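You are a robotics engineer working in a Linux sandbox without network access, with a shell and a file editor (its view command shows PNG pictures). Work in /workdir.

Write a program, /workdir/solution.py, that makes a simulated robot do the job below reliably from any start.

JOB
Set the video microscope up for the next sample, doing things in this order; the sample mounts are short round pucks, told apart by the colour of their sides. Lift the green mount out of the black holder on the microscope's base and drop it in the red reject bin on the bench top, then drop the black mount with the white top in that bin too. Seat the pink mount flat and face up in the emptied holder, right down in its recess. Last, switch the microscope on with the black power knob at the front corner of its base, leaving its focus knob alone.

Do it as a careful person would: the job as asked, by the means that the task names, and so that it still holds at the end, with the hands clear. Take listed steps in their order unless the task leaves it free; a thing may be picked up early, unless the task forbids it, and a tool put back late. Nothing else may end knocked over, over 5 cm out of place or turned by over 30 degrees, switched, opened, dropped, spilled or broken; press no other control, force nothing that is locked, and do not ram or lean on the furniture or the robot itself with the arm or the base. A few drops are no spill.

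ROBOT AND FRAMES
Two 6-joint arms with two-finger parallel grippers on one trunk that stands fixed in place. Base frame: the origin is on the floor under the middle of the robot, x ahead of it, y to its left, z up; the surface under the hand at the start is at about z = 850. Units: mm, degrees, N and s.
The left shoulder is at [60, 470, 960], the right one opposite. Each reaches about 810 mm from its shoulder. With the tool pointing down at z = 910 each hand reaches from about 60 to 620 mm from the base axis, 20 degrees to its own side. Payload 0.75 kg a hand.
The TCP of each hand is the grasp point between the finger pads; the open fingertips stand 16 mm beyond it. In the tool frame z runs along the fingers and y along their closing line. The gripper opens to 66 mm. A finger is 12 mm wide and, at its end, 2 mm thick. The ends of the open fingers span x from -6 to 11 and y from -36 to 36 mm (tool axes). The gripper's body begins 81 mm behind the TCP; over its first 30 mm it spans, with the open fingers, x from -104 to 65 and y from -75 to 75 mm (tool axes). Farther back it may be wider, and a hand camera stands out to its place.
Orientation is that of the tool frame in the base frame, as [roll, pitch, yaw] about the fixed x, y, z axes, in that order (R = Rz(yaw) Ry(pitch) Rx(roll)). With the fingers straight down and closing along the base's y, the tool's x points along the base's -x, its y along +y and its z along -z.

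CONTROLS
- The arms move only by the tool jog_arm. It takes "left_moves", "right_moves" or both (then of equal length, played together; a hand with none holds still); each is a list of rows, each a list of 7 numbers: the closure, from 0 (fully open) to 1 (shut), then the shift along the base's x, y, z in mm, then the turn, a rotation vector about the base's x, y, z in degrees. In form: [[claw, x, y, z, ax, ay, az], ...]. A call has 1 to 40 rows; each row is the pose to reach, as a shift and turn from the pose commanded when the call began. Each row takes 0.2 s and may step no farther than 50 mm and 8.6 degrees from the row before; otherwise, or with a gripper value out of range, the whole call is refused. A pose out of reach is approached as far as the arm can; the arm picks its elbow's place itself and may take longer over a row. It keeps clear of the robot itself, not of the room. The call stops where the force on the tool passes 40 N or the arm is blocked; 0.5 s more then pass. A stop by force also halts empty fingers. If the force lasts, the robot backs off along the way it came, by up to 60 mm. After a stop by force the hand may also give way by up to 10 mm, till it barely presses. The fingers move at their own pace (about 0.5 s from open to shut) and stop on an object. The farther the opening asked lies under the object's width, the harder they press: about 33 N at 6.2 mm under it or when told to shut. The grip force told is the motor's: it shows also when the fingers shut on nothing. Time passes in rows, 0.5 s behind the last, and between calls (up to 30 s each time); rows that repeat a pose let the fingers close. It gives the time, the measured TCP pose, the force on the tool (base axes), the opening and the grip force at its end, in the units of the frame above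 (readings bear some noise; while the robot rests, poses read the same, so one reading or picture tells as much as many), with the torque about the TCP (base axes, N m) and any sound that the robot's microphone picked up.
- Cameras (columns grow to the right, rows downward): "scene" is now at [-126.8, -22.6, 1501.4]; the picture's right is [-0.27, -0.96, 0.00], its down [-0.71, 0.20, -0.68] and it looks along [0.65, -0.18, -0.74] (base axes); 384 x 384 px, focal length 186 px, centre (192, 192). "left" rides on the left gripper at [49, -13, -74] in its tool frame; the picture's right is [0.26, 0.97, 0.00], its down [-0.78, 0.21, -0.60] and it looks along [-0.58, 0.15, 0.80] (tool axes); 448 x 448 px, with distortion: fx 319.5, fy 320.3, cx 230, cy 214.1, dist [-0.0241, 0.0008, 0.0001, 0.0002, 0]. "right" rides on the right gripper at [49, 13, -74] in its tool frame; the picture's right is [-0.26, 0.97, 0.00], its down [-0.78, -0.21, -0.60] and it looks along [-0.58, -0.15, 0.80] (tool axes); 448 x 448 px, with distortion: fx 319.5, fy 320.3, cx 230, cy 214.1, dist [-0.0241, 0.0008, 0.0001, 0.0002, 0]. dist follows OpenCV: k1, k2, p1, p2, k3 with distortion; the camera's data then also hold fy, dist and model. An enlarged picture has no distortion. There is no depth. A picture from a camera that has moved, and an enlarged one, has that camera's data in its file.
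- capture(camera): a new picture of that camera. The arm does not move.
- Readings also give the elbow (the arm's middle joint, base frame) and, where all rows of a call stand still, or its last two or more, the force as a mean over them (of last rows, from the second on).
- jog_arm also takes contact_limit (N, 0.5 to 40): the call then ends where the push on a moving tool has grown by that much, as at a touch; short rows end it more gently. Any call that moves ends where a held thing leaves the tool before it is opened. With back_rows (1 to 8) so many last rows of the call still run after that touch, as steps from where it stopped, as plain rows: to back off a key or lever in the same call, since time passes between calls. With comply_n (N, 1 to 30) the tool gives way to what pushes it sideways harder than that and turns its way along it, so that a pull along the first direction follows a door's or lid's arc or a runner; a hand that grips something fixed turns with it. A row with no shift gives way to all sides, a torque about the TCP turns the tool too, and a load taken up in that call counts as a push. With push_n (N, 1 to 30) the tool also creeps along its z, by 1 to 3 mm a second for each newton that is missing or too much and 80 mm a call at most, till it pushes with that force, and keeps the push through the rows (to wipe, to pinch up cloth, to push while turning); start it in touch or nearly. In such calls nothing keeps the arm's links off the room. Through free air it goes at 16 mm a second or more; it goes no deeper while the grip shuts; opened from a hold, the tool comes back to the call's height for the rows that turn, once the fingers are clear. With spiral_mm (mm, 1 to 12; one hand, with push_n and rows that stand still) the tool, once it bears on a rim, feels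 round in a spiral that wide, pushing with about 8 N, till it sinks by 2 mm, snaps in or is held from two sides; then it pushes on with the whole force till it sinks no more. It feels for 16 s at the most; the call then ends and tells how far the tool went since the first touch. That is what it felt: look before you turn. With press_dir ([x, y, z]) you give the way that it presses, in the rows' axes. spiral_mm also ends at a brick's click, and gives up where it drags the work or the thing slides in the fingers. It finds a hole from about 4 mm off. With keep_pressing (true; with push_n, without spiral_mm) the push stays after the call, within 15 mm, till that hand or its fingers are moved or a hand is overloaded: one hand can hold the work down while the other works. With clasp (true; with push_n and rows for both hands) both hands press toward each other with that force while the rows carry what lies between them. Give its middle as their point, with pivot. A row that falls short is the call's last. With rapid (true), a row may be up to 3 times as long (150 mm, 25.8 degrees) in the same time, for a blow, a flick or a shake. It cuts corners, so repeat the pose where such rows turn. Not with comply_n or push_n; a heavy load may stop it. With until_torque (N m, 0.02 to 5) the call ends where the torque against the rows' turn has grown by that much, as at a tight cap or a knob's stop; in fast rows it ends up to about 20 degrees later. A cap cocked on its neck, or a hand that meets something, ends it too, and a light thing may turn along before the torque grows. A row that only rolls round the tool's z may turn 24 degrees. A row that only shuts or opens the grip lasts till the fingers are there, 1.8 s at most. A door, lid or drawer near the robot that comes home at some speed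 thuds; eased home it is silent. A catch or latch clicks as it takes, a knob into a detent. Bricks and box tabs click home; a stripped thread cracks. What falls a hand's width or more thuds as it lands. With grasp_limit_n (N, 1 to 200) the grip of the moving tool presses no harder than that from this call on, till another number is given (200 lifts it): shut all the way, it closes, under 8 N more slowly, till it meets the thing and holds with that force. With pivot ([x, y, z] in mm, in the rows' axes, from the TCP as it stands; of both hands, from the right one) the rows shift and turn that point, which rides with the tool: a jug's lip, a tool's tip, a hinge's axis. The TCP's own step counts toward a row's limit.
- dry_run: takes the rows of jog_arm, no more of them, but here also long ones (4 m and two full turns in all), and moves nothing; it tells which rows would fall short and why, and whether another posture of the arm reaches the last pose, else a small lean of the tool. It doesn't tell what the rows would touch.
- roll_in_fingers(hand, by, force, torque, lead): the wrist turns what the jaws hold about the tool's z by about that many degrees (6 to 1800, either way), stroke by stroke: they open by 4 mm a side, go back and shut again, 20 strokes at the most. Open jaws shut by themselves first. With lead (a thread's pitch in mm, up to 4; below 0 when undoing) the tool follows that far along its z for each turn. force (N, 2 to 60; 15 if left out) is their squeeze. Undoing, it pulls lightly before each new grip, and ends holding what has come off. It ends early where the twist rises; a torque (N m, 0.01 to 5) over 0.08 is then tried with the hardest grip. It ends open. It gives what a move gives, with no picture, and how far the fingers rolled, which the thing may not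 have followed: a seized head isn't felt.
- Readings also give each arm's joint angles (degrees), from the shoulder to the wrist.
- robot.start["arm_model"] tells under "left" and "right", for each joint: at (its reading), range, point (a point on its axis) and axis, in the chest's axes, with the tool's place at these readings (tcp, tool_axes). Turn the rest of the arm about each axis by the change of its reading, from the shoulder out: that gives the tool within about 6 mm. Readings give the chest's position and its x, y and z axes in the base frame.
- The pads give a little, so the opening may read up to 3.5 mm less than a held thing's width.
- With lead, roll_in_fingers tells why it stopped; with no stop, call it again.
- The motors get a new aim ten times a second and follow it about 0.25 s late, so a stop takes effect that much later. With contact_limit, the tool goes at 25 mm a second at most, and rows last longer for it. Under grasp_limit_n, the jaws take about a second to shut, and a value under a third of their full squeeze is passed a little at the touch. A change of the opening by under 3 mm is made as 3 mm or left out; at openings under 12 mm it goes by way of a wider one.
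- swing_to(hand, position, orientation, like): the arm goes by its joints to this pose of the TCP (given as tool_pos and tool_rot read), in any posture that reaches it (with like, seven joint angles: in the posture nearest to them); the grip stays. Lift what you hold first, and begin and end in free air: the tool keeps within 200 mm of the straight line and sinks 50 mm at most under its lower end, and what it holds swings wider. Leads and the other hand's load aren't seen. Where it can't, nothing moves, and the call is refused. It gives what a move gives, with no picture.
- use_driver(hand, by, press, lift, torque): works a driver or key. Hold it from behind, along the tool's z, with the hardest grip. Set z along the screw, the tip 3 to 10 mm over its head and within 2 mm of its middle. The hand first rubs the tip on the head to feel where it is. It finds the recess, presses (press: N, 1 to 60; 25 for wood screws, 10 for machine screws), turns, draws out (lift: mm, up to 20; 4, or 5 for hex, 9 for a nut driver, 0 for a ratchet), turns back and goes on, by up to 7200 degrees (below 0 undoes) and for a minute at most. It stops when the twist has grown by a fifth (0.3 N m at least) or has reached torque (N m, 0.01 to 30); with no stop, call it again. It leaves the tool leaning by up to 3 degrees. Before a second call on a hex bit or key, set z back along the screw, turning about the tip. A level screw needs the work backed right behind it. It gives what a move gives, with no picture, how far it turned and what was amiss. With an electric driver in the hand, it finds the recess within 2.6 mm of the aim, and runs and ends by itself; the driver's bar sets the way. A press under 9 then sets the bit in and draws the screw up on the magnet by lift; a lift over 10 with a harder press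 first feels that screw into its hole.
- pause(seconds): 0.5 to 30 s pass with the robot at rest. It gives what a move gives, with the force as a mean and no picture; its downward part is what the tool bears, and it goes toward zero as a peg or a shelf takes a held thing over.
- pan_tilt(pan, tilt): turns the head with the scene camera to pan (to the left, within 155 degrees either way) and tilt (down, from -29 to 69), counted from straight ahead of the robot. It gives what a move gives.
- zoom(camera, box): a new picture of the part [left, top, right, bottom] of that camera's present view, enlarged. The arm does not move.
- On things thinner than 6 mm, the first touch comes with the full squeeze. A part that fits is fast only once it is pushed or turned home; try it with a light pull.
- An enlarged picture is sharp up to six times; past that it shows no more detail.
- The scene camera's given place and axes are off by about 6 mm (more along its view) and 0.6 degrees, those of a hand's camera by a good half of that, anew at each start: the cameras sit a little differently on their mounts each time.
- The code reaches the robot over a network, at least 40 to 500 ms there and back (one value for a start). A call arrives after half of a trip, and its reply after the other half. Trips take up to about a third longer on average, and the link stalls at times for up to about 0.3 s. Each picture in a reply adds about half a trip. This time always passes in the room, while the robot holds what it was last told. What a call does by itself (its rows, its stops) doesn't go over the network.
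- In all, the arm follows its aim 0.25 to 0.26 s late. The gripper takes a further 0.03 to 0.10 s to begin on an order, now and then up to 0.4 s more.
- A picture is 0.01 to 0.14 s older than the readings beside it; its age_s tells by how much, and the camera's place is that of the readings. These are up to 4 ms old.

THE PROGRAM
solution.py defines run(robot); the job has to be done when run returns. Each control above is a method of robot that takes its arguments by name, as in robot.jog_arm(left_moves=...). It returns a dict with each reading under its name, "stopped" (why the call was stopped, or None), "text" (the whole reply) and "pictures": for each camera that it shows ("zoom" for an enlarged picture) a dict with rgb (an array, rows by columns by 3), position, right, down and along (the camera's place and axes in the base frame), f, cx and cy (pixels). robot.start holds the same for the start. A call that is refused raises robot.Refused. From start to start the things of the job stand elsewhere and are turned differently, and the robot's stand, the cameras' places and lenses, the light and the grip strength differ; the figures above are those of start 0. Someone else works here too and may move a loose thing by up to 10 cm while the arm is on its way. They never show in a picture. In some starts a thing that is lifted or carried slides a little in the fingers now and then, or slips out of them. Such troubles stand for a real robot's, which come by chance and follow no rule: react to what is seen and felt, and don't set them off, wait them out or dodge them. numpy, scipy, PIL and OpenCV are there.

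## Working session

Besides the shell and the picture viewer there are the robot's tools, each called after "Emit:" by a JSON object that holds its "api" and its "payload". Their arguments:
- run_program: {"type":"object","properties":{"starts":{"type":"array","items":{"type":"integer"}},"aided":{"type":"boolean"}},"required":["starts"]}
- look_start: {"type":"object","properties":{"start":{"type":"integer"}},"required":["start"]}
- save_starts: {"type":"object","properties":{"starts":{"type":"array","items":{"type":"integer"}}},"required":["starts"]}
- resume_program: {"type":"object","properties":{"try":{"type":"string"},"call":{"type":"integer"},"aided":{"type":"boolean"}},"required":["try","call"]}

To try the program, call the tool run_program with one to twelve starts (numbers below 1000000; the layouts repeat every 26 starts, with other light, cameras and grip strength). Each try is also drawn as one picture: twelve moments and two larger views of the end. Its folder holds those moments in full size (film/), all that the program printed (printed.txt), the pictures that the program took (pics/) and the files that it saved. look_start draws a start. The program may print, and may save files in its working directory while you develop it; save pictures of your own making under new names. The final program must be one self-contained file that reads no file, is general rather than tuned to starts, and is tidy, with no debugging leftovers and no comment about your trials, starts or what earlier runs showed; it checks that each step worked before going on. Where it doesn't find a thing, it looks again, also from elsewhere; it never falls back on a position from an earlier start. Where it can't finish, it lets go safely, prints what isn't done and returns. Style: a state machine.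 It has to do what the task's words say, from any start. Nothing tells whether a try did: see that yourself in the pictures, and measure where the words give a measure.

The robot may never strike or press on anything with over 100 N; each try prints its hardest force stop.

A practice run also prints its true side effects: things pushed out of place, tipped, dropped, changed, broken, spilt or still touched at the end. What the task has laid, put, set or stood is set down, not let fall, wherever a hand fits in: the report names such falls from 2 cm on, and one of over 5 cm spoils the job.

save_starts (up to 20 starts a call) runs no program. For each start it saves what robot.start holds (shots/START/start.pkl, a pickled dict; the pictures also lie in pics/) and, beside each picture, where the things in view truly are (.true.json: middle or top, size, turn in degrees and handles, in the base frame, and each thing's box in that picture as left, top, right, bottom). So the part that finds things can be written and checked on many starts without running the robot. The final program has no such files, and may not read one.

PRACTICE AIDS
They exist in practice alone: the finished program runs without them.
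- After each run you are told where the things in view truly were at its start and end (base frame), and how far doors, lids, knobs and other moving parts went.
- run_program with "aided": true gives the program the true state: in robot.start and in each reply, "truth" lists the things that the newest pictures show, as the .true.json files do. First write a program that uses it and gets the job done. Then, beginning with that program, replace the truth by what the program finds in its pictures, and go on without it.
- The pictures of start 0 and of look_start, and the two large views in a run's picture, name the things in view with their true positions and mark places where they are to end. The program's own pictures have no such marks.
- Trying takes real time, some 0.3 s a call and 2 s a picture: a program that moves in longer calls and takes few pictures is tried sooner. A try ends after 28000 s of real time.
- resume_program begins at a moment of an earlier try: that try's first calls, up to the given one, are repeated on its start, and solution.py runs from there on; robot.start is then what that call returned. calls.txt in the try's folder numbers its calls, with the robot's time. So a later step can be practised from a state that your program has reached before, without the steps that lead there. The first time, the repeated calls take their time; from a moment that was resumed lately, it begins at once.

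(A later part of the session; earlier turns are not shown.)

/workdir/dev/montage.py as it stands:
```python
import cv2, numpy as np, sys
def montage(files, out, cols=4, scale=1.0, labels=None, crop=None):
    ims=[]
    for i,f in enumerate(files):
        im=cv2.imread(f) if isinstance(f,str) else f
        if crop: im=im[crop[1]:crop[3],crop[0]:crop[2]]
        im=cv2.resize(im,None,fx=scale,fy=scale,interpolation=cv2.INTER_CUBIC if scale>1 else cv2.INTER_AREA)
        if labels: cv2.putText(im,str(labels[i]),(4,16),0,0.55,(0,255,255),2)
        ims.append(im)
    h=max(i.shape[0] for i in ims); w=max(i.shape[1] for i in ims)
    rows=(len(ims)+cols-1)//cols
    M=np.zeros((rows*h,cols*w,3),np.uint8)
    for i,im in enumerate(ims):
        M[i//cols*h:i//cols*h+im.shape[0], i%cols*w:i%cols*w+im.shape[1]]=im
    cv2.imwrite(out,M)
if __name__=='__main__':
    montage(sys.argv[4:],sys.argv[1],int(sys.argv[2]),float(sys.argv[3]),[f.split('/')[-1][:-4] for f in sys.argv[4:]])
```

Emit:
{"api": "run_program", "payload": {"starts": [3000,3001,3002,3003,3004,3005,3006,3007,3008,3009,3010,3011]}}

```text
start 3000: the program ran to its end; ended at 331 s after 197 calls; force stops 0; side effects: none; picture: runs/032_start3000/film.png
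truly, at the start (base frame, mm): rough mount middle [690.0, 180.0, 904.0], turned 0.0 degrees; rough mount middle [431.0, 122.0, 863.0], turned -64.0 degrees; polished mount middle [501.0, 11.0, 863.0], turned 171.0 degrees; video microscope stage top [690.0, 180.0, 891.0], turned -90.0 degrees; video microscope power switch middle [590.0, 250.0, 896.0], turned to 0.0 degrees (shut 0.0, open 90.0); polished mount middle [480.0, 350.0, 863.0], turned 0.0 degrees; video microscope capture button middle [590.0, 10.0, 892.0], slid to -0.0 (shut 0.0, open 5.0); housing dryer heat dial middle [570.0, -315.0, 951.0], turned to 0.0 degrees (shut 0.0, open 120.0); reject bin middle [647.0, -149.0, 900.0], turned 109.0 degrees; polisher speed dial middle [555.0, 505.0, 951.0], turned to 0.0 degrees (shut 0.0, open 120.0)
truly, at the end (base frame, mm): polished mount middle [688.0, 179.0, 904.0], turned 176.0 degrees; video microscope stage top [690.0, 180.0, 891.0], turned -90.0 degrees; video microscope power switch middle [590.0, 250.0, 896.0], turned to 90.0 degrees (shut 0.0, open 90.0); polished mount middle [480.0, 350.0, 863.0], turned 0.0 degrees
truly, parts that move: video microscope power switch turns from 0 (shut) to 90 (open) degrees: 0 at the start, 0 to 90 on the way, 90 at the end; video microscope capture button slides from 0 (shut) to 5 (open) mm: -0 at the start, -0 to -0 on the way, -0 at the end; housing dryer heat dial turns from 0 (shut) to 120 (open) degrees: 0 at the start, 0 to 0 on the way, 0 at the end; polisher speed dial turns from 0 (shut) to 120 (open) degrees: 0 at the start, 0 to 0 on the way, 0 at the end; video microscope focus dial turns from 0 (shut) to 120 (open) degrees: 0 at the start, 0 to 0 on the way, 0 at the end; micrograph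 bench left drawer slides from 0 (shut) to 340 (open) mm: 0 at the start, 0 to 0 on the way, 0 at the end; polisher wheel turns from 0 (shut) to 360 (open) degrees: 0 at the start, 0 to 0 on the way, 0 at the end; housing dryer lid turns from 0 (shut) to 85 (open) degrees: -0 at the start, -0 to -0 on the way, -0 at the end
The job is done.

start 3001: the program ran to its end; ended at 473 s after 264 calls; force stops 0; side effects: none; picture: runs/032_start3001/film.png
truly, at the start (base frame, mm): rough mount middle [740.0, 230.0, 904.0], turned 0.0 degrees; rough mount middle [522.0, 179.0, 863.0], turned -83.0 degrees; polished mount middle [477.0, -68.0, 863.0], turned -111.0 degrees; video microscope stage top [740.0, 230.0, 891.0], turned -90.0 degrees; video microscope power switch middle [640.0, 300.0, 896.0], turned to 0.0 degrees (shut 0.0, open 90.0); polished mount middle [530.0, 400.0, 863.0], turned 0.0 degrees; polisher speed dial middle [605.0, 555.0, 951.0], turned to 0.0 degrees (shut 0.0, open 120.0)
truly, at the end (base frame, mm): rough mount middle [683.0, -175.0, 872.0], turned -117.0 degrees; polished mount middle [739.0, 227.0, 904.0], turned -15.0 degrees; video microscope stage top [740.0, 230.0, 891.0], turned -90.0 degrees; video microscope power switch middle [640.0, 300.0, 896.0], turned to 90.0 degrees (shut 0.0, open 90.0); polished mount middle [530.0, 400.0, 863.0], turned 0.0 degrees
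truly, parts that move: video microscope power switch turns from 0 (shut) to 90 (open) degrees: 0 at the start, 0 to 90 on the way, 90 at the end; polisher speed dial turns from 0 (shut) to 120 (open) degrees: 0 at the start, 0 to 0 on the way, 0 at the end; video microscope capture button slides from 0 (shut) to 5 (open) mm: -0 at the start, -0 to -0 on the way, -0 at the end; video microscope focus dial turns from 0 (shut) to 120 (open) degrees: 0 at the start, 0 to 0 on the way, 0 at the end; micrograph bench left drawer slides from 0 (shut) to 340 (open) mm: 0 at the start, 0 to 0 on the way, 0 at the end; housing dryer heat dial turns from 0 (shut) to 120 (open) degrees: 0 at the start, 0 to 0 on the way, 0 at the end; housing dryer lid turns from 0 (shut) to 85 (open) degrees: -0 at the start, -0 to -0 on the way, -0 at the end; polisher wheel turns from 0 (shut) to 360 (open) degrees: 0 at the start, 0 to 0 on the way, 0 at the end
The job is done.

start 3002: the program ran to its end; ended at 353 s after 208 calls; force stops 0; side effects: none; picture: runs/032_start3002/film.png
truly, at the start (base frame, mm): rough mount middle [690.0, 180.0, 904.0], turned 0.0 degrees; micrograph bench reject bin top [570.0, -180.0, 853.0], turned 90.0 degrees; rough mount middle [415.0, 165.0, 863.0], turned -141.0 degrees; polished mount middle [483.0, -42.0, 863.0], turned 23.0 degrees; video microscope stage top [690.0, 180.0, 891.0], turned -90.0 degrees; video microscope power switch middle [590.0, 250.0, 896.0], turned to 0.0 degrees (shut 0.0, open 90.0); polished mount middle [480.0, 350.0, 863.0], turned 0.0 degrees; reject bin middle [580.0, -180.0, 900.0], turned 90.0 degrees; video microscope capture button middle [590.0, 10.0, 892.0], slid to -0.0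 (shut 0.0, open 5.0); housing dryer heat dial middle [570.0, -315.0, 951.0], turned to 0.0 degrees (shut 0.0, open 120.0); polisher speed dial middle [555.0, 505.0, 951.0], turned to 0.0 degrees (shut 0.0, open 120.0)
truly, at the end (base frame, mm): rough mount middle [575.0, -178.0, 866.0], turned -13.0 degrees; polished mount middle [688.0, 177.0, 904.0], turned 39.0 degrees; video microscope stage top [690.0, 180.0, 891.0], turned -90.0 degrees; video microscope power switch middle [590.0, 250.0, 896.0], turned to 90.0 degrees (shut 0.0, open 90.0); polisher speed dial middle [555.0, 505.0, 951.0], turned to 0.0 degrees (shut 0.0, open 120.0); polished mount middle [480.0, 350.0, 863.0], turned 0.0 degrees; housing dryer heat dial middle [570.0, -315.0, 951.0], turned to 0.0 degrees (shut 0.0, open 120.0); housing dryer lid middle [690.0, -450.0, 991.0], turned to -0.0 degrees (shut 0.0, open 85.0)
truly, parts that move: video microscope power switch turns from 0 (shut) to 90 (open) degrees: 0 at the start, 0 to 90 on the way, 90 at the end; video microscope capture button slides from 0 (shut) to 5 (open) mm: -0 at the start, -0 to -0 on the way, -0 at the end; housing dryer heat dial turns from 0 (shut) to 120 (open) degrees: 0 at the start, 0 to 0 on the way, 0 at the end; polisher speed dial turns from 0 (shut) to 120 (open) degrees: 0 at the start, 0 to 0 on the way, 0 at the end; video microscope focus dial turns from 0 (shut) to 120 (open) degrees: 0 at the start, 0 to 0 on the way, 0 at the end; micrograph bench left drawer slides from 0 (shut) to 340 (open) mm: 0 at the start, 0 to 0 on the way, 0 at the end; polisher wheel turns from 0 (shut) to 360 (open) degrees: 0 at the start, 0 to 0 on the way, 0 at the end; housing dryer lid turns from 0 (shut) to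 85 (open) degrees: -0 at the start, -0 to -0 on the way, -0 at the end
The job is done.

start 3003: the program ran to its end; ended at 312 s after 171 calls; force stops 0; side effects: none; picture: runs/032_start3003/film.png
truly, at the start (base frame, mm): rough mount middle [590.0, 30.0, 904.0], turned 0.0 degrees; rough mount middle [338.0, -97.0, 863.0], turned -159.0 degrees; polished mount middle [324.0, -171.0, 863.0], turned -180.0 degrees; video microscope stage top [590.0, 30.0, 891.0], turned -90.0 degrees; video microscope power switch middle [490.0, 100.0, 896.0], turned to 0.0 degrees (shut 0.0, open 90.0); video microscope capture button middle [490.0, -140.0, 892.0], slid to -0.0 (shut 0.0, open 5.0); polisher speed dial middle [455.0, 355.0, 951.0], turned to 0.0 degrees (shut 0.0, open 120.0); reject bin middle [498.0, -297.0, 900.0], turned -69.0 degrees; video microscope focus dial middle [590.0, -90.0, 896.0], turned to 0.0 degrees (shut 0.0, open 120.0); polisher wheel middle [620.0, 480.0, 949.0], turned to 0.0 degrees (shut 0.0, open 360.0); housing dryer heat dial middle [470.0, -465.0, 951.0], turned to 0.0 degrees (shut 0.0, open 120.0); polished mount middle [380.0, 200.0, 863.0], turned 0.0 degrees
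truly, at the end (base frame, mm): rough mount middle [480.0, -300.0, 866.0], turned 7.0 degrees; polished mount middle [588.0, 31.0, 904.0], turned -150.0 degrees; video microscope stage top [590.0, 30.0, 891.0], turned -90.0 degrees; video microscope power switch middle [490.0, 100.0, 896.0], turned to 90.0 degrees (shut 0.0, open 90.0); housing dryer heat dial middle [470.0, -465.0, 951.0], turned to 0.0 degrees (shut 0.0, open 120.0); polisher speed dial middle [455.0, 355.0, 951.0], turned to 0.0 degrees (shut 0.0, open 120.0); housing dryer lid middle [590.0, -600.0, 991.0], turned to -0.0 degrees (shut 0.0, open 85.0); polisher wheel middle [620.0, 480.0, 949.0], turned to 0.0 degrees (shut 0.0, open 360.0)
truly, parts that move: video microscope power switch turns from 0 (shut) to 90 (open) degrees: 0 at the start, 0 to 90 on the way, 90 at the end; video microscope capture button slides from 0 (shut) to 5 (open) mm: -0 at the start, -0 to -0 on the way, -0 at the end; polisher speed dial turns from 0 (shut) to 120 (open) degrees: 0 at the start, 0 to 0 on the way, 0 at the end; video microscope focus dial turns from 0 (shut) to 120 (open) degrees: 0 at the start, 0 to 0 on the way, 0 at the end; polisher wheel turns from 0 (shut) to 360 (open) degrees: 0 at the start, 0 to 0 on the way, 0 at the end; housing dryer heat dial turns from 0 (shut) to 120 (open) degrees: 0 at the start, 0 to 0 on the way, 0 at the end; housing dryer lid turns from 0 (shut) to 85 (open) degrees: -0 at the start, -0 to -0 on the way, -0 at the end; micrograph bench left drawer slides from 0 (shut) to 340 (open) mm: 0 at the start, 0 to 0 on the way, 0 at the end
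The job is done.

start 3004: the program ran to its end; ended at 353 s after 201 calls; force stops 0; side effects: none; picture: runs/032_start3004/film.png
truly, at the start (base frame, mm): rough mount middle [640.0, 130.0, 904.0], turned 0.0 degrees; micrograph bench reject bin top [514.0, -205.0, 853.0], turned 87.0 degrees; rough mount middle [403.0, -2.0, 863.0], turned -133.0 degrees; polished mount middle [448.0, -89.0, 863.0], turned -155.0 degrees; video microscope stage top [640.0, 130.0, 891.0], turned -90.0 degrees; video microscope power switch middle [540.0, 200.0, 896.0], turned to 0.0 degrees (shut 0.0, open 90.0); polished mount middle [430.0, 300.0, 863.0], turned 0.0 degrees; reject bin middle [524.0, -206.0, 900.0], turned 87.0 degrees; video microscope capture button middle [540.0, -40.0, 892.0], slid to -0.0 (shut 0.0, open 5.0); polisher speed dial middle [505.0, 455.0, 951.0], turned to 0.0 degrees (shut 0.0, open 120.0); housing dryer heat dial middle [520.0, -365.0, 951.0], turned to 0.0 degrees (shut 0.0, open 120.0); video microscope focus dial middle [640.0, 10.0, 896.0], turned to 0.0 degrees (shut 0.0, open 120.0)
truly, at the end (base frame, mm): rough mount middle [519.0, -215.0, 872.0], turned -62.0 degrees; polished mount middle [639.0, 131.0, 904.0], turned 176.0 degrees; video microscope stage top [640.0, 130.0, 891.0], turned -90.0 degrees; video microscope power switch middle [540.0, 200.0, 896.0], turned to 90.0 degrees (shut 0.0, open 90.0); polisher speed dial middle [505.0, 455.0, 951.0], turned to 0.0 degrees (shut 0.0, open 120.0); housing dryer heat dial middle [520.0, -365.0, 951.0], turned to 0.0 degrees (shut 0.0, open 120.0); housing dryer lid middle [640.0, -500.0, 991.0], turned to -0.0 degrees (shut 0.0, open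 85.0); polished mount middle [430.0, 300.0, 863.0], turned 0.0 degrees; polisher wheel middle [670.0, 580.0, 949.0], turned to 0.0 degrees (shut 0.0, open 360.0)
truly, parts that move: video microscope power switch turns from 0 (shut) to 90 (open) degrees: 0 at the start, 0 to 90 on the way, 90 at the end; video microscope capture button slides from 0 (shut) to 5 (open) mm: -0 at the start, -0 to -0 on the way, -0 at the end; polisher speed dial turns from 0 (shut) to 120 (open) degrees: 0 at the start, 0 to 0 on the way, 0 at the end; housing dryer heat dial turns from 0 (shut) to 120 (open) degrees: 0 at the start, 0 to 0 on the way, 0 at the end; video microscope focus dial turns from 0 (shut) to 120 (open) degrees: 0 at the start, 0 to 0 on the way, 0 at the end; polisher wheel turns from 0 (shut) to 360 (open) degrees: 0 at the start, 0 to 0 on the way, 0 at the end; housing dryer lid turns from 0 (shut) to 85 (open) degrees: -0 at the start, -0 to -0 on the way, -0 at the end; micrograph bench left drawer slides from 0 (shut) to 340 (open) mm: 0 at the start, 0 to 0 on the way, 0 at the end
The job is done.

start 3005: the program ran to its end; ended at 284 s after 161 calls; force stops 0; side effects: none; picture: runs/032_start3005/film.png
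truly, at the start (base frame, mm): rough mount middle [640.0, -20.0, 904.0], turned 0.0 degrees; micrograph bench reject bin top [589.0, -376.0, 853.0], turned -100.0 degrees; rough mount middle [365.0, -53.0, 863.0], turned -131.0 degrees; polished mount middle [352.0, -195.0, 863.0], turned 153.0 degrees; video microscope stage top [640.0, -20.0, 891.0], turned -90.0 degrees; video microscope power switch middle [540.0, 50.0, 896.0], turned to 0.0 degrees (shut 0.0, open 90.0); polished mount middle [430.0, 150.0, 863.0], turned 0.0 degrees; video microscope capture button middle [540.0, -190.0, 892.0], slid to -0.0 (shut 0.0, open 5.0); polisher speed dial middle [505.0, 305.0, 951.0], turned to 0.0 degrees (shut 0.0, open 120.0); housing dryer heat dial middle [520.0, -515.0, 951.0], turned to 0.0 degrees (shut 0.0, open 120.0); video microscope focus dial middle [640.0, -140.0, 896.0], turned to 0.0 degrees (shut 0.0, open 120.0); reject bin middle [579.0, -374.0, 900.0], turned -100.0 degrees
truly, at the end (base frame, mm): rough mount middle [541.0, -369.0, 866.0], turned -70.0 degrees; micrograph bench reject bin top [589.0, -376.0, 853.0], turned -100.0 degrees; rough mount middle [589.0, -372.0, 866.0], turned 170.0 degrees; polished mount middle [640.0, -19.0, 904.0], turned -99.0 degrees; video microscope stage top [640.0, -20.0, 891.0], turned -90.0 degrees; video microscope power switch middle [540.0, 50.0, 896.0], turned to 90.0 degrees (shut 0.0, open 90.0); housing dryer heat dial middle [520.0, -515.0, 951.0], turned to 0.0 degrees (shut 0.0, open 120.0); housing dryer lid middle [640.0, -650.0, 991.0], turned to -0.0 degrees (shut 0.0, open 85.0); polisher speed dial middle [505.0, 305.0, 951.0], turned to 0.0 degrees (shut 0.0, open 120.0)
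truly, parts that move: video microscope power switch turns from 0 (shut) to 90 (open) degrees: 0 at the start, 0 to 90 on the way, 90 at the end; video microscope capture button slides from 0 (shut) to 5 (open) mm: -0 at the start, -0 to -0 on the way, -0 at the end; polisher speed dial turns from 0 (shut) to 120 (open) degrees: 0 at the start, 0 to 0 on the way, 0 at the end; housing dryer heat dial turns from 0 (shut) to 120 (open) degrees: 0 at the start, 0 to 0 on the way, 0 at the end; video microscope focus dial turns from 0 (shut) to 120 (open) degrees: 0 at the start, 0 to 0 on the way, 0 at the end; housing dryer lid turns from 0 (shut) to 85 (open) degrees: -0 at the start, -0 to -0 on the way, -0 at the end; micrograph bench left drawer slides from 0 (shut) to 340 (open) mm: 0 at the start, 0 to 0 on the way, 0 at the end; polisher wheel turns from 0 (shut) to 360 (open) degrees: 0 at the start, 0 to 0 on the way, 0 at the end
The job is done.

start 3006: the program ran to its end; ended at 306 s after 175 calls; force stops 0; side effects: none; picture: runs/032_start3006/film.png
truly, at the start (base frame, mm): rough mount middle [590.0, 30.0, 904.0], turned 0.0 degrees; micrograph bench reject bin top [470.0, -330.0, 853.0], turned 90.0 degrees; rough mount middle [414.0, -24.0, 863.0], turned 103.0 degrees; polished mount middle [333.0, -223.0, 863.0], turned 143.0 degrees; video microscope stage top [590.0, 30.0, 891.0], turned -90.0 degrees; video microscope power switch middle [490.0, 100.0, 896.0], turned to 0.0 degrees (shut 0.0, open 90.0); polished mount middle [380.0, 200.0, 863.0], turned 0.0 degrees; video microscope capture button middle [490.0, -140.0, 892.0], slid to -0.0 (shut 0.0, open 5.0); reject bin middle [480.0, -330.0, 900.0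], turned 90.0 degrees; polisher speed dial middle [455.0, 355.0, 951.0], turned to 0.0 degrees (shut 0.0, open 120.0); housing dryer heat dial middle [470.0, -465.0, 951.0], turned to 0.0 degrees (shut 0.0, open 120.0); video microscope focus dial middle [590.0, -90.0, 896.0], turned to 0.0 degrees (shut 0.0, open 120.0)
truly, at the end (base frame, mm): rough mount middle [437.0, -330.0, 866.0], turned -33.0 degrees; micrograph bench reject bin top [470.0, -330.0, 853.0], turned 90.0 degrees; rough mount middle [432.0, -377.0, 866.0], turned 143.0 degrees; polished mount middle [589.0, 31.0, 904.0], turned -157.0 degrees; video microscope stage top [590.0, 30.0, 891.0], turned -90.0 degrees; video microscope power switch middle [490.0, 100.0, 896.0], turned to 90.0 degrees (shut 0.0, open 90.0); housing dryer heat dial middle [470.0, -465.0, 951.0], turned to 0.0 degrees (shut 0.0, open 120.0); polisher speed dial middle [455.0, 355.0, 951.0], turned to 0.0 degrees (shut 0.0, open 120.0); housing dryer lid middle [590.0, -600.0, 991.0], turned to -0.0 degrees (shut 0.0, open 85.0); polisher wheel middle [620.0, 480.0, 949.0], turned to 0.0 degrees (shut 0.0, open 360.0); reject bin middle [480.0, -330.0, 900.0], turned 90.0 degrees
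truly, parts that move: video microscope power switch turns from 0 (shut) to 90 (open) degrees: 0 at the start, 0 to 90 on the way, 90 at the end; video microscope capture button slides from 0 (shut) to 5 (open) mm: -0 at the start, -0 to -0 on the way, -0 at the end; polisher speed dial turns from 0 (shut) to 120 (open) degrees: 0 at the start, 0 to 0 on the way, 0 at the end; housing dryer heat dial turns from 0 (shut) to 120 (open) degrees: 0 at the start, 0 to 0 on the way, 0 at the end; video microscope focus dial turns from 0 (shut) to 120 (open) degrees: 0 at the start, 0 to 0 on the way, 0 at the end; polisher wheel turns from 0 (shut) to 360 (open) degrees: 0 at the start, 0 to 0 on the way, 0 at the end; housing dryer lid turns from 0 (shut) to 85 (open) degrees: -0 at the start, -0 to -0 on the way, -0 at the end; micrograph bench left drawer slides from 0 (shut) to 340 (open) mm: 0 at the start, 0 to 0 on the way, 0 at the end
The job is done.

start 3007: the program ran to its end; ended at 262 s after 166 calls; force stops 0; side effects: none; picture: runs/032_start3007/film.png
truly, at the start (base frame, mm): rough mount middle [590.0, 280.0, 904.0], turned 0.0 degrees; rough mount middle [370.0, 151.0, 863.0], turned 141.0 degrees; polished mount middle [315.0, -70.0, 863.0], turned -175.0 degrees; video microscope stage top [590.0, 280.0, 891.0], turned -90.0 degrees; video microscope power switch middle [490.0, 350.0, 896.0], turned to 0.0 degrees (shut 0.0, open 90.0); polished mount middle [380.0, 450.0, 863.0], turned 0.0 degrees; polisher speed dial middle [455.0, 605.0, 951.0], turned to 0.0 degrees (shut 0.0, open 120.0); housing dryer lid middle [590.0, -350.0, 991.0], turned to -0.0 degrees (shut 0.0, open 85.0); housing dryer heat dial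 middle [470.0, -215.0, 951.0], turned to 0.0 degrees (shut 0.0, open 120.0)
truly, at the end (base frame, mm): polished mount middle [589.0, 280.0, 904.0], turned -129.0 degrees; video microscope stage top [590.0, 280.0, 891.0], turned -90.0 degrees; video microscope power switch middle [490.0, 350.0, 896.0], turned to 90.0 degrees (shut 0.0, open 90.0); polisher speed dial middle [455.0, 605.0, 951.0], turned to 0.0 degrees (shut 0.0, open 120.0); polished mount middle [380.0, 450.0, 863.0], turned 0.0 degrees; housing dryer lid middle [590.0, -350.0, 991.0], turned to -0.0 degrees (shut 0.0, open 85.0); polisher wheel middle [620.0, 730.0, 949.0], turned to 0.0 degrees (shut 0.0, open 360.0)
truly, parts that move: video microscope power switch turns from 0 (shut) to 90 (open) degrees: 0 at the start, 0 to 90 on the way, 90 at the end; polisher speed dial turns from 0 (shut) to 120 (open) degrees: 0 at the start, 0 to 0 on the way, 0 at the end; housing dryer lid turns from 0 (shut) to 85 (open) degrees: -0 at the start, -0 to -0 on the way, -0 at the end; housing dryer heat dial turns from 0 (shut) to 120 (open) degrees: 0 at the start, 0 to 0 on the way, 0 at the end; polisher wheel turns from 0 (shut) to 360 (open) degrees: 0 at the start, 0 to 0 on the way, 0 at the end; video microscope capture button slides from 0 (shut) to 5 (open) mm: -0 at the start, -0 to -0 on the way, -0 at the end; video microscope focus dial turns from 0 (shut) to 120 (open) degrees: 0 at the start, 0 to 0 on the way, 0 at the end; micrograph bench left drawer slides from 0 (shut) to 340 (open) mm: 0 at the start, 0 to 0 on the way, 0 at the end
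The job is done.

start 3008: the program ran to its end; ended at 303 s after 195 calls; force stops 0; side effects: none; picture: runs/032_start3008/film.png
truly, at the start (base frame, mm): rough mount middle [590.0, -20.0, 904.0], turned 0.0 degrees; micrograph bench reject bin top [504.0, -345.0, 853.0], turned 106.0 degrees; rough mount middle [371.0, -208.0, 863.0], turned -160.0 degrees; polished mount middle [307.0, -261.0, 863.0], turned 49.0 degrees; video microscope stage top [590.0, -20.0, 891.0], turned -90.0 degrees; video microscope power switch middle [490.0, 50.0, 896.0], turned to 0.0 degrees (shut 0.0, open 90.0); polisher speed dial middle [455.0, 305.0, 951.0], turned to 0.0 degrees (shut 0.0, open 120.0); polisher wheel middle [620.0, 430.0, 949.0], turned to 0.0 degrees (shut 0.0, open 360.0); video microscope capture button middle [490.0, -190.0, 892.0], slid to -0.0 (shut 0.0, open 5.0); reject bin middle [514.0, -342.0, 900.0], turned 106.0 degrees; housing dryer heat dial middle [470.0, -515.0, 951.0], turned to 0.0 degrees (shut 0.0, open 120.0); video microscope focus dial middle [590.0, -140.0, 896.0], turned to 0.0 degrees (shut 0.0, open 120.0); micrograph bench left drawer middle [451.0, 340.0, 741.0], slid to 0.0 (shut 0.0, open 340.0); polished mount middle [380.0, 150.0, 863.0], turned 0.0 degrees
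truly, at the end (base frame, mm): rough mount middle [495.0, -347.0, 866.0], turned 7.0 degrees; rough mount middle [568.0, -326.0, 866.0], turned 160.0 degrees; polished mount middle [588.0, -20.0, 904.0], turned 124.0 degrees; video microscope stage top [590.0, -20.0, 891.0], turned -90.0 degrees; video microscope power switch middle [490.0, 50.0, 896.0], turned to 90.0 degrees (shut 0.0, open 90.0); housing dryer heat dial middle [470.0, -515.0, 951.0], turned to 0.0 degrees (shut 0.0, open 120.0); housing dryer lid middle [590.0, -650.0, 991.0], turned to -0.0 degrees (shut 0.0, open 85.0); polisher speed dial middle [455.0, 305.0, 951.0], turned to 0.0 degrees (shut 0.0, open 120.0); polisher wheel middle [620.0, 430.0, 949.0], turned to 0.0 degrees (shut 0.0, open 360.0); reject bin middle [515.0, -342.0, 900.0], turned 106.0 degrees
truly, parts that move: video microscope power switch turns from 0 (shut) to 90 (open) degrees: 0 at the start, 0 to 90 on the way, 90 at the end; polisher speed dial turns from 0 (shut) to 120 (open) degrees: 0 at the start, 0 to 0 on the way, 0 at the end; polisher wheel turns from 0 (shut) to 360 (open) degrees: 0 at the start, 0 to 0 on the way, 0 at the end; video microscope capture button slides from 0 (shut) to 5 (open) mm: -0 at the start, -0 to -0 on the way, -0 at the end; housing dryer heat dial turns from 0 (shut) to 120 (open) degrees: 0 at the start, 0 to 0 on the way, 0 at the end; video microscope focus dial turns from 0 (shut) to 120 (open) degrees: 0 at the start, 0 to 0 on the way, 0 at the end; micrograph bench left drawer slides from 0 (shut) to 340 (open) mm: 0 at the start, 0 to 0 on the way, 0 at the end; housing dryer lid turns from 0 (shut) to 85 (open) degrees: -0 at the start, -0 to -0 on the way, -0 at the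 end
PICK: the black mount is no longer there
PICK: the black mount is no longer there
The job is done.

start 3009: the program ran to its end; ended at 356 s after 228 calls; force stops 0; side effects: none; picture: runs/032_start3009/film.png
truly, at the start (base frame, mm): rough mount middle [690.0, 180.0, 904.0], turned 0.0 degrees; micrograph bench reject bin top [570.0, -180.0, 853.0], turned 90.0 degrees; rough mount middle [424.0, -4.0, 863.0], turned -49.0 degrees; polished mount middle [551.0, -64.0, 863.0], turned 96.0 degrees; video microscope stage top [690.0, 180.0, 891.0], turned -90.0 degrees; video microscope power switch middle [590.0, 250.0, 896.0], turned to 0.0 degrees (shut 0.0, open 90.0); polished mount middle [480.0, 350.0, 863.0], turned 0.0 degrees; reject bin middle [580.0, -180.0, 900.0], turned 90.0 degrees; video microscope capture button middle [590.0, 10.0, 892.0], slid to -0.0 (shut 0.0, open 5.0); housing dryer heat dial middle [570.0, -315.0, 951.0], turned to 0.0 degrees (shut 0.0, open 120.0); polisher speed dial middle [555.0, 505.0, 951.0], turned to 0.0 degrees (shut 0.0, open 120.0)
truly, at the end (base frame, mm): rough mount middle [602.0, -175.0, 866.0], turned -112.0 degrees; polished mount middle [688.0, 180.0, 904.0], turned 162.0 degrees; video microscope stage top [690.0, 180.0, 891.0], turned -90.0 degrees; video microscope power switch middle [590.0, 250.0, 896.0], turned to 90.0 degrees (shut 0.0, open 90.0); polisher speed dial middle [555.0, 505.0, 951.0], turned to 0.0 degrees (shut 0.0, open 120.0); polished mount middle [480.0, 350.0, 863.0], turned 0.0 degrees; housing dryer heat dial middle [570.0, -315.0, 951.0], turned to 0.0 degrees (shut 0.0, open 120.0)
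truly, parts that move: video microscope power switch turns from 0 (shut) to 90 (open) degrees: 0 at the start, 0 to 90 on the way, 90 at the end; video microscope capture button slides from 0 (shut) to 5 (open) mm: -0 at the start, -0 to -0 on the way, -0 at the end; housing dryer heat dial turns from 0 (shut) to 120 (open) degrees: 0 at the start, 0 to 0 on the way, 0 at the end; polisher speed dial turns from 0 (shut) to 120 (open) degrees: 0 at the start, 0 to 0 on the way, 0 at the end; video microscope focus dial turns from 0 (shut) to 120 (open) degrees: 0 at the start, 0 to 0 on the way, 0 at the end; micrograph bench left drawer slides from 0 (shut) to 340 (open) mm: 0 at the start, 0 to 0 on the way, 0 at the end; polisher wheel turns from 0 (shut) to 360 (open) degrees: 0 at the start, 0 to 0 on the way, 0 at the end; housing dryer lid turns from 0 (shut) to 85 (open) degrees: -0 at the start, -0 to -0 on the way, -0 at the end
The job is done.

start 3010: the program ran to its end; ended at 316 s after 200 calls; force stops 0; side effects: none; picture: runs/032_start3010/film.png
truly, at the start (base frame, mm): rough mount middle [640.0, 130.0, 904.0], turned 0.0 degrees; micrograph bench reject bin top [573.0, -203.0, 853.0], turned -76.0 degrees; rough mount middle [377.0, 112.0, 863.0], turned 96.0 degrees; polished mount middle [399.0, -68.0, 863.0], turned 59.0 degrees; video microscope stage top [640.0, 130.0, 891.0], turned -90.0 degrees; video microscope power switch middle [540.0, 200.0, 896.0], turned to 0.0 degrees (shut 0.0, open 90.0); video microscope capture button middle [540.0, -40.0, 892.0], slid to -0.0 (shut 0.0, open 5.0); polisher speed dial middle [505.0, 455.0, 951.0], turned to 0.0 degrees (shut 0.0, open 120.0); housing dryer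 heat dial middle [520.0, -365.0, 951.0], turned to 0.0 degrees (shut 0.0, open 120.0); reject bin middle [563.0, -205.0, 900.0], turned -76.0 degrees
truly, at the end (base frame, mm): rough mount middle [544.0, -186.0, 871.0], turned -33.0 degrees; rough mount middle [579.0, -202.0, 866.0], turned 5.0 degrees; polished mount middle [638.0, 130.0, 904.0], turned 75.0 degrees; video microscope stage top [640.0, 130.0, 891.0], turned -90.0 degrees; video microscope power switch middle [540.0, 200.0, 896.0], turned to 90.0 degrees (shut 0.0, open 90.0); polisher speed dial middle [505.0, 455.0, 951.0], turned to 0.0 degrees (shut 0.0, open 120.0); housing dryer heat dial middle [520.0, -365.0, 951.0], turned to 0.0 degrees (shut 0.0, open 120.0); housing dryer lid middle [640.0, -500.0, 991.0], turned to -0.0 degrees (shut 0.0, open 85.0); polished mount middle [430.0, 300.0, 863.0], turned 0.0 degrees; polisher wheel middle [670.0, 580.0, 949.0], turned to 0.0 degrees (shut 0.0, open 360.0)
truly, parts that move: video microscope power switch turns from 0 (shut) to 90 (open) degrees: 0 at the start, 0 to 90 on the way, 90 at the end; video microscope capture button slides from 0 (shut) to 5 (open) mm: -0 at the start, -0 to -0 on the way, -0 at the end; polisher speed dial turns from 0 (shut) to 120 (open) degrees: 0 at the start, 0 to 0 on the way, 0 at the end; housing dryer heat dial turns from 0 (shut) to 120 (open) degrees: 0 at the start, 0 to 0 on the way, 0 at the end; polisher wheel turns from 0 (shut) to 360 (open) degrees: 0 at the start, 0 to 0 on the way, 0 at the end; housing dryer lid turns from 0 (shut) to 85 (open) degrees: -0 at the start, -0 to -0 on the way, -0 at the end; video microscope focus dial turns from 0 (shut) to 120 (open) degrees: 0 at the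 start, 0 to 0 on the way, 0 at the end; micrograph bench left drawer slides from 0 (shut) to 340 (open) mm: 0 at the start, 0 to 0 on the way, 0 at the end
The job is done.

start 3011: the program ran to its end; ended at 325 s after 208 calls; force stops 0; side effects: none; picture: runs/032_start3011/film.png
truly, at the start (base frame, mm): rough mount middle [640.0, 130.0, 904.0], turned 0.0 degrees; micrograph bench reject bin top [520.0, -230.0, 853.0], turned 90.0 degrees; rough mount middle [440.0, 108.0, 863.0], turned 77.0 degrees; polished mount middle [446.0, -79.0, 863.0], turned 102.0 degrees; video microscope stage top [640.0, 130.0, 891.0], turned -90.0 degrees; video microscope capture button middle [540.0, -40.0, 892.0], slid to -0.0 (shut 0.0, open 5.0); reject bin middle [530.0, -230.0, 900.0], turned 90.0 degrees; polisher speed dial middle [505.0, 455.0, 951.0], turned to 0.0 degrees (shut 0.0, open 120.0); housing dryer heat dial middle [520.0, -365.0, 951.0], turned to 0.0 degrees (shut 0.0, open 120.0); video microscope focus dial middle [640.0, 10.0, 896.0], turned to 0.0 degrees (shut 0.0, open 120.0)
truly, at the end (base frame, mm): polished mount middle [638.0, 128.0, 904.0], turned 124.0 degrees; video microscope stage top [640.0, 130.0, 891.0], turned -90.0 degrees; video microscope power switch middle [540.0, 200.0, 896.0], turned to 90.0 degrees (shut 0.0, open 90.0); polisher speed dial middle [505.0, 455.0, 951.0], turned to 0.0 degrees (shut 0.0, open 120.0); housing dryer heat dial middle [520.0, -365.0, 951.0], turned to 0.0 degrees (shut 0.0, open 120.0); housing dryer lid middle [640.0, -500.0, 991.0], turned to -0.0 degrees (shut 0.0, open 85.0); polished mount middle [430.0, 300.0, 863.0], turned 0.0 degrees; polisher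 wheel middle [670.0, 580.0, 949.0], turned to 0.0 degrees (shut 0.0, open 360.0)
truly, parts that move: video microscope capture button slides from 0 (shut) to 5 (open) mm: -0 at the start, -0 to -0 on the way, -0 at the end; polisher speed dial turns from 0 (shut) to 120 (open) degrees: 0 at the start, 0 to 0 on the way, 0 at the end; housing dryer heat dial turns from 0 (shut) to 120 (open) degrees: 0 at the start, 0 to 0 on the way, 0 at the end; video microscope focus dial turns from 0 (shut) to 120 (open) degrees: 0 at the start, 0 to 0 on the way, 0 at the end; polisher wheel turns from 0 (shut) to 360 (open) degrees: 0 at the start, 0 to 0 on the way, 0 at the end; housing dryer lid turns from 0 (shut) to 85 (open) degrees: -0 at the start, -0 to -0 on the way, -0 at the end; video microscope power switch turns from 0 (shut) to 90 (open) degrees: 0 at the start, 0 to 90 on the way, 90 at the end; micrograph bench left drawer slides from 0 (shut) to 340 (open) mm: 0 at the start, 0 to 0 on the way, 0 at the end
The job is done.
```

```bash
cd /workdir/dev && cat t60.py; python3 t60.py 032 2; ls ../runs/032_start3008 ../runs/032_start3008/pics | head -120; cat ../runs/032_start3008/printed.txt
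```

```text
# montage from the final program's own pictures: the last two downward hand pictures with much red and empty fingers; last scene zoom with pink
import cv2,glob,sys,json,numpy as np
from montage import montage
ims=[];lab=[]
def bright(im): return (np.clip(im/255.,0,1)**.7*255).astype(np.uint8)
for d in sorted(glob.glob(f'/workdir/runs/{sys.argv[1]}_*'),key=lambda d:int(d.split('start')[1])):
    fs=sorted(glob.glob(d+'/pics/*.png'))
    hand=[f for f in fs if f[-8:] in('left.png','ight.png') and '/000_' not in f]
    def red(f):
        im=cv2.imread(f).astype(float); b,g,r=im[...,0],im[...,1],im[...,2]
        return ((r>1.8*g+10)&(r>1.8*b+10)&(b<1.25*g+6)).mean()
    def high(f):
        j=json.load(open(f[:-4]+'.json')); return j['position'][2]>1040 and j['along'][2]<-.5
    reds=[f for f in hand if high(f) and red(f)>0.04]
    for f in reds[-int(sys.argv[2]):]:
        ims.append(cv2.resize(bright(cv2.imread(f)),(260,260),interpolation=cv2.INTER_AREA)); lab.append(d.split('start')[1]+' '+f.split('/')[-1][:3])
montage(ims,'m.png',6,labels=lab)
../runs/032_start3008:
calls.txt
film
film.png
pics
printed.txt
solution.py

../runs/032_start3008/pics:
000_left.json
000_left.png
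000_right.json
000_right.png
000_scene.json
000_scene.png
006_scene.json
006_scene.png
007_zoom.json
007_zoom.png
008_zoom.json
008_zoom.png
009_zoom.json
009_zoom.png
010_zoom.json
010_zoom.png
011_zoom.json
011_zoom.png
017_left.json
017_left.png
020_left.json
020_left.png
024_left.json
024_left.png
031_right.json
031_right.png
034_right.json
034_right.png
038_right.json
038_right.png
041_zoom.json
041_zoom.png
042_zoom.json
042_zoom.png
047_right.json
047_right.png
048_zoom.json
048_zoom.png
054_right.json
054_right.png
058_right.json
058_right.png
064_right.json
064_right.png
070_right.json
070_right.png
071_zoom.json
071_zoom.png
080_right.json
080_right.png
082_zoom.json
082_zoom.png
083_zoom.json
083_zoom.png
089_right.json
089_right.png
090_zoom.json
090_zoom.png
099_zoom.json
099_zoom.png
100_zoom.json
100_zoom.png
101_zoom.json
101_zoom.png
102_zoom.json
102_zoom.png
107_right.json
107_right.png
108_zoom.json
108_zoom.png
115_zoom.json
115_zoom.png
116_zoom.json
116_zoom.png
117_zoom.json
117_zoom.png
118_zoom.json
118_zoom.png
123_right.json
123_right.png
124_zoom.json
124_zoom.png
129_right.json
129_right.png
134_right.json
134_right.png
140_right.json
140_right.png
146_right.json
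146_right.png
147_zoom.json
147_zoom.png
154_right.json
154_right.png
156_zoom.json
156_zoom.png
157_zoom.json
157_zoom.png
162_right.json
162_right.png
163_zoom.json
163_zoom.png
167_right.json
167_right.png
170_right.json
170_right.png
175_right.json
175_right.png
179_right.json
179_right.png
183_right.json
PICK: the black mount is no longer there
PICK: the black mount is no longer there
The job is done.
```

View /workdir/dev/m.png

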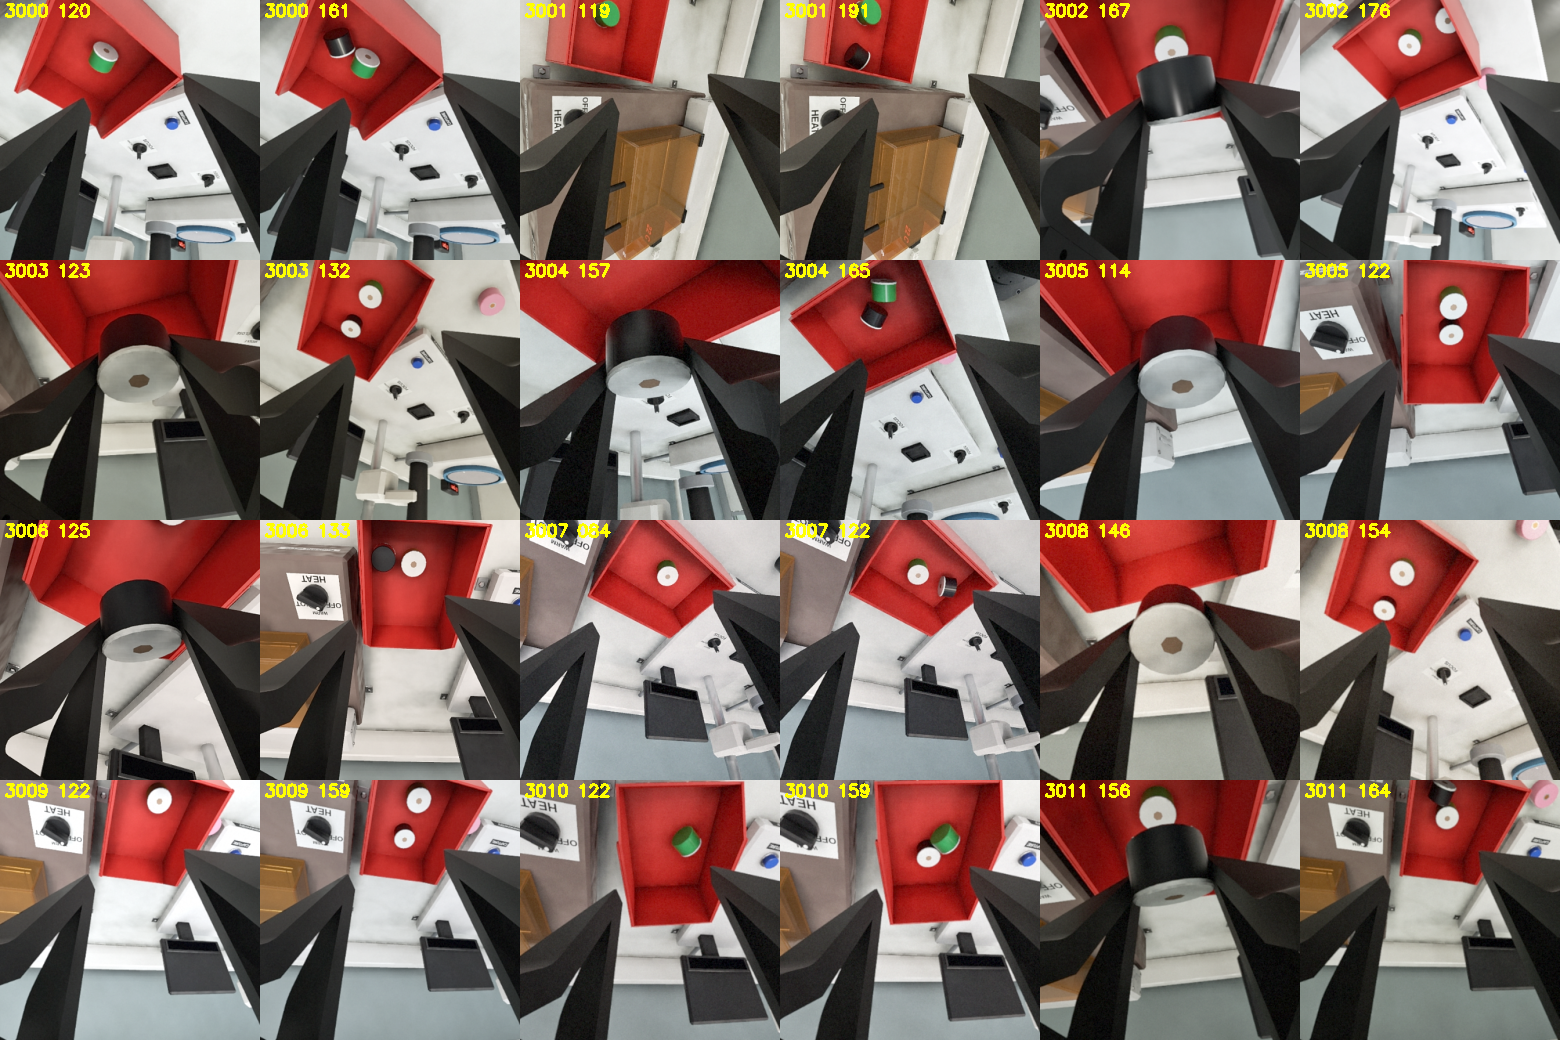

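```bash
cd /workdir/dev && cat > t70.py <<'P'
import cv2,glob,sys,json,numpy as np
from montage import montage
ims=[];lab=[]
for d in sorted(glob.glob(f'/workdir/runs/{sys.argv[1]}_*'),key=lambda d:int(d.split('start')[1])):
    fs=sorted(glob.glob(d+'/pics/*_zoom.png'))
    hand=[f for f in sorted(glob.glob(d+'/pics/*.png')) if f[-8:] in('left.png','ight.png')]
    z=fs[-1]
    before=[f for f in hand if f<z][-1]
    im=cv2.imread(z); h=im.shape[0]
    ims.append(cv2.resize(im[h//4:3*h//4,h//4:3*h//4],(260,260),interpolation=cv2.INTER_CUBIC)); lab.append(d.split('start')[1]+' '+z.split('/')[-1][:3])
    ims.append(cv2.resize(cv2.imread(before),(260,260),interpolation=cv2.INTER_AREA)); lab.append(before.split('/')[-1][:3])
montage(ims,'m2.png',6,labels=lab)
P
python3 t70.py 032
python3 - <<'P'
import cv2,glob
import sys; sys.path.insert(0,'/workdir/dev')
from montage import montage
d='/workdir/runs/032_start3008/pics/'
n=['083_zoom','089_right','099_zoom','100_zoom','101_zoom','107_right','116_zoom','123_right']
montage([cv2.resize(cv2.imread(d+x+'.png'),(400,400)) for x in n],'/workdir/dev/m3.png',4,labels=n)
P
```

```text
(no output)
```

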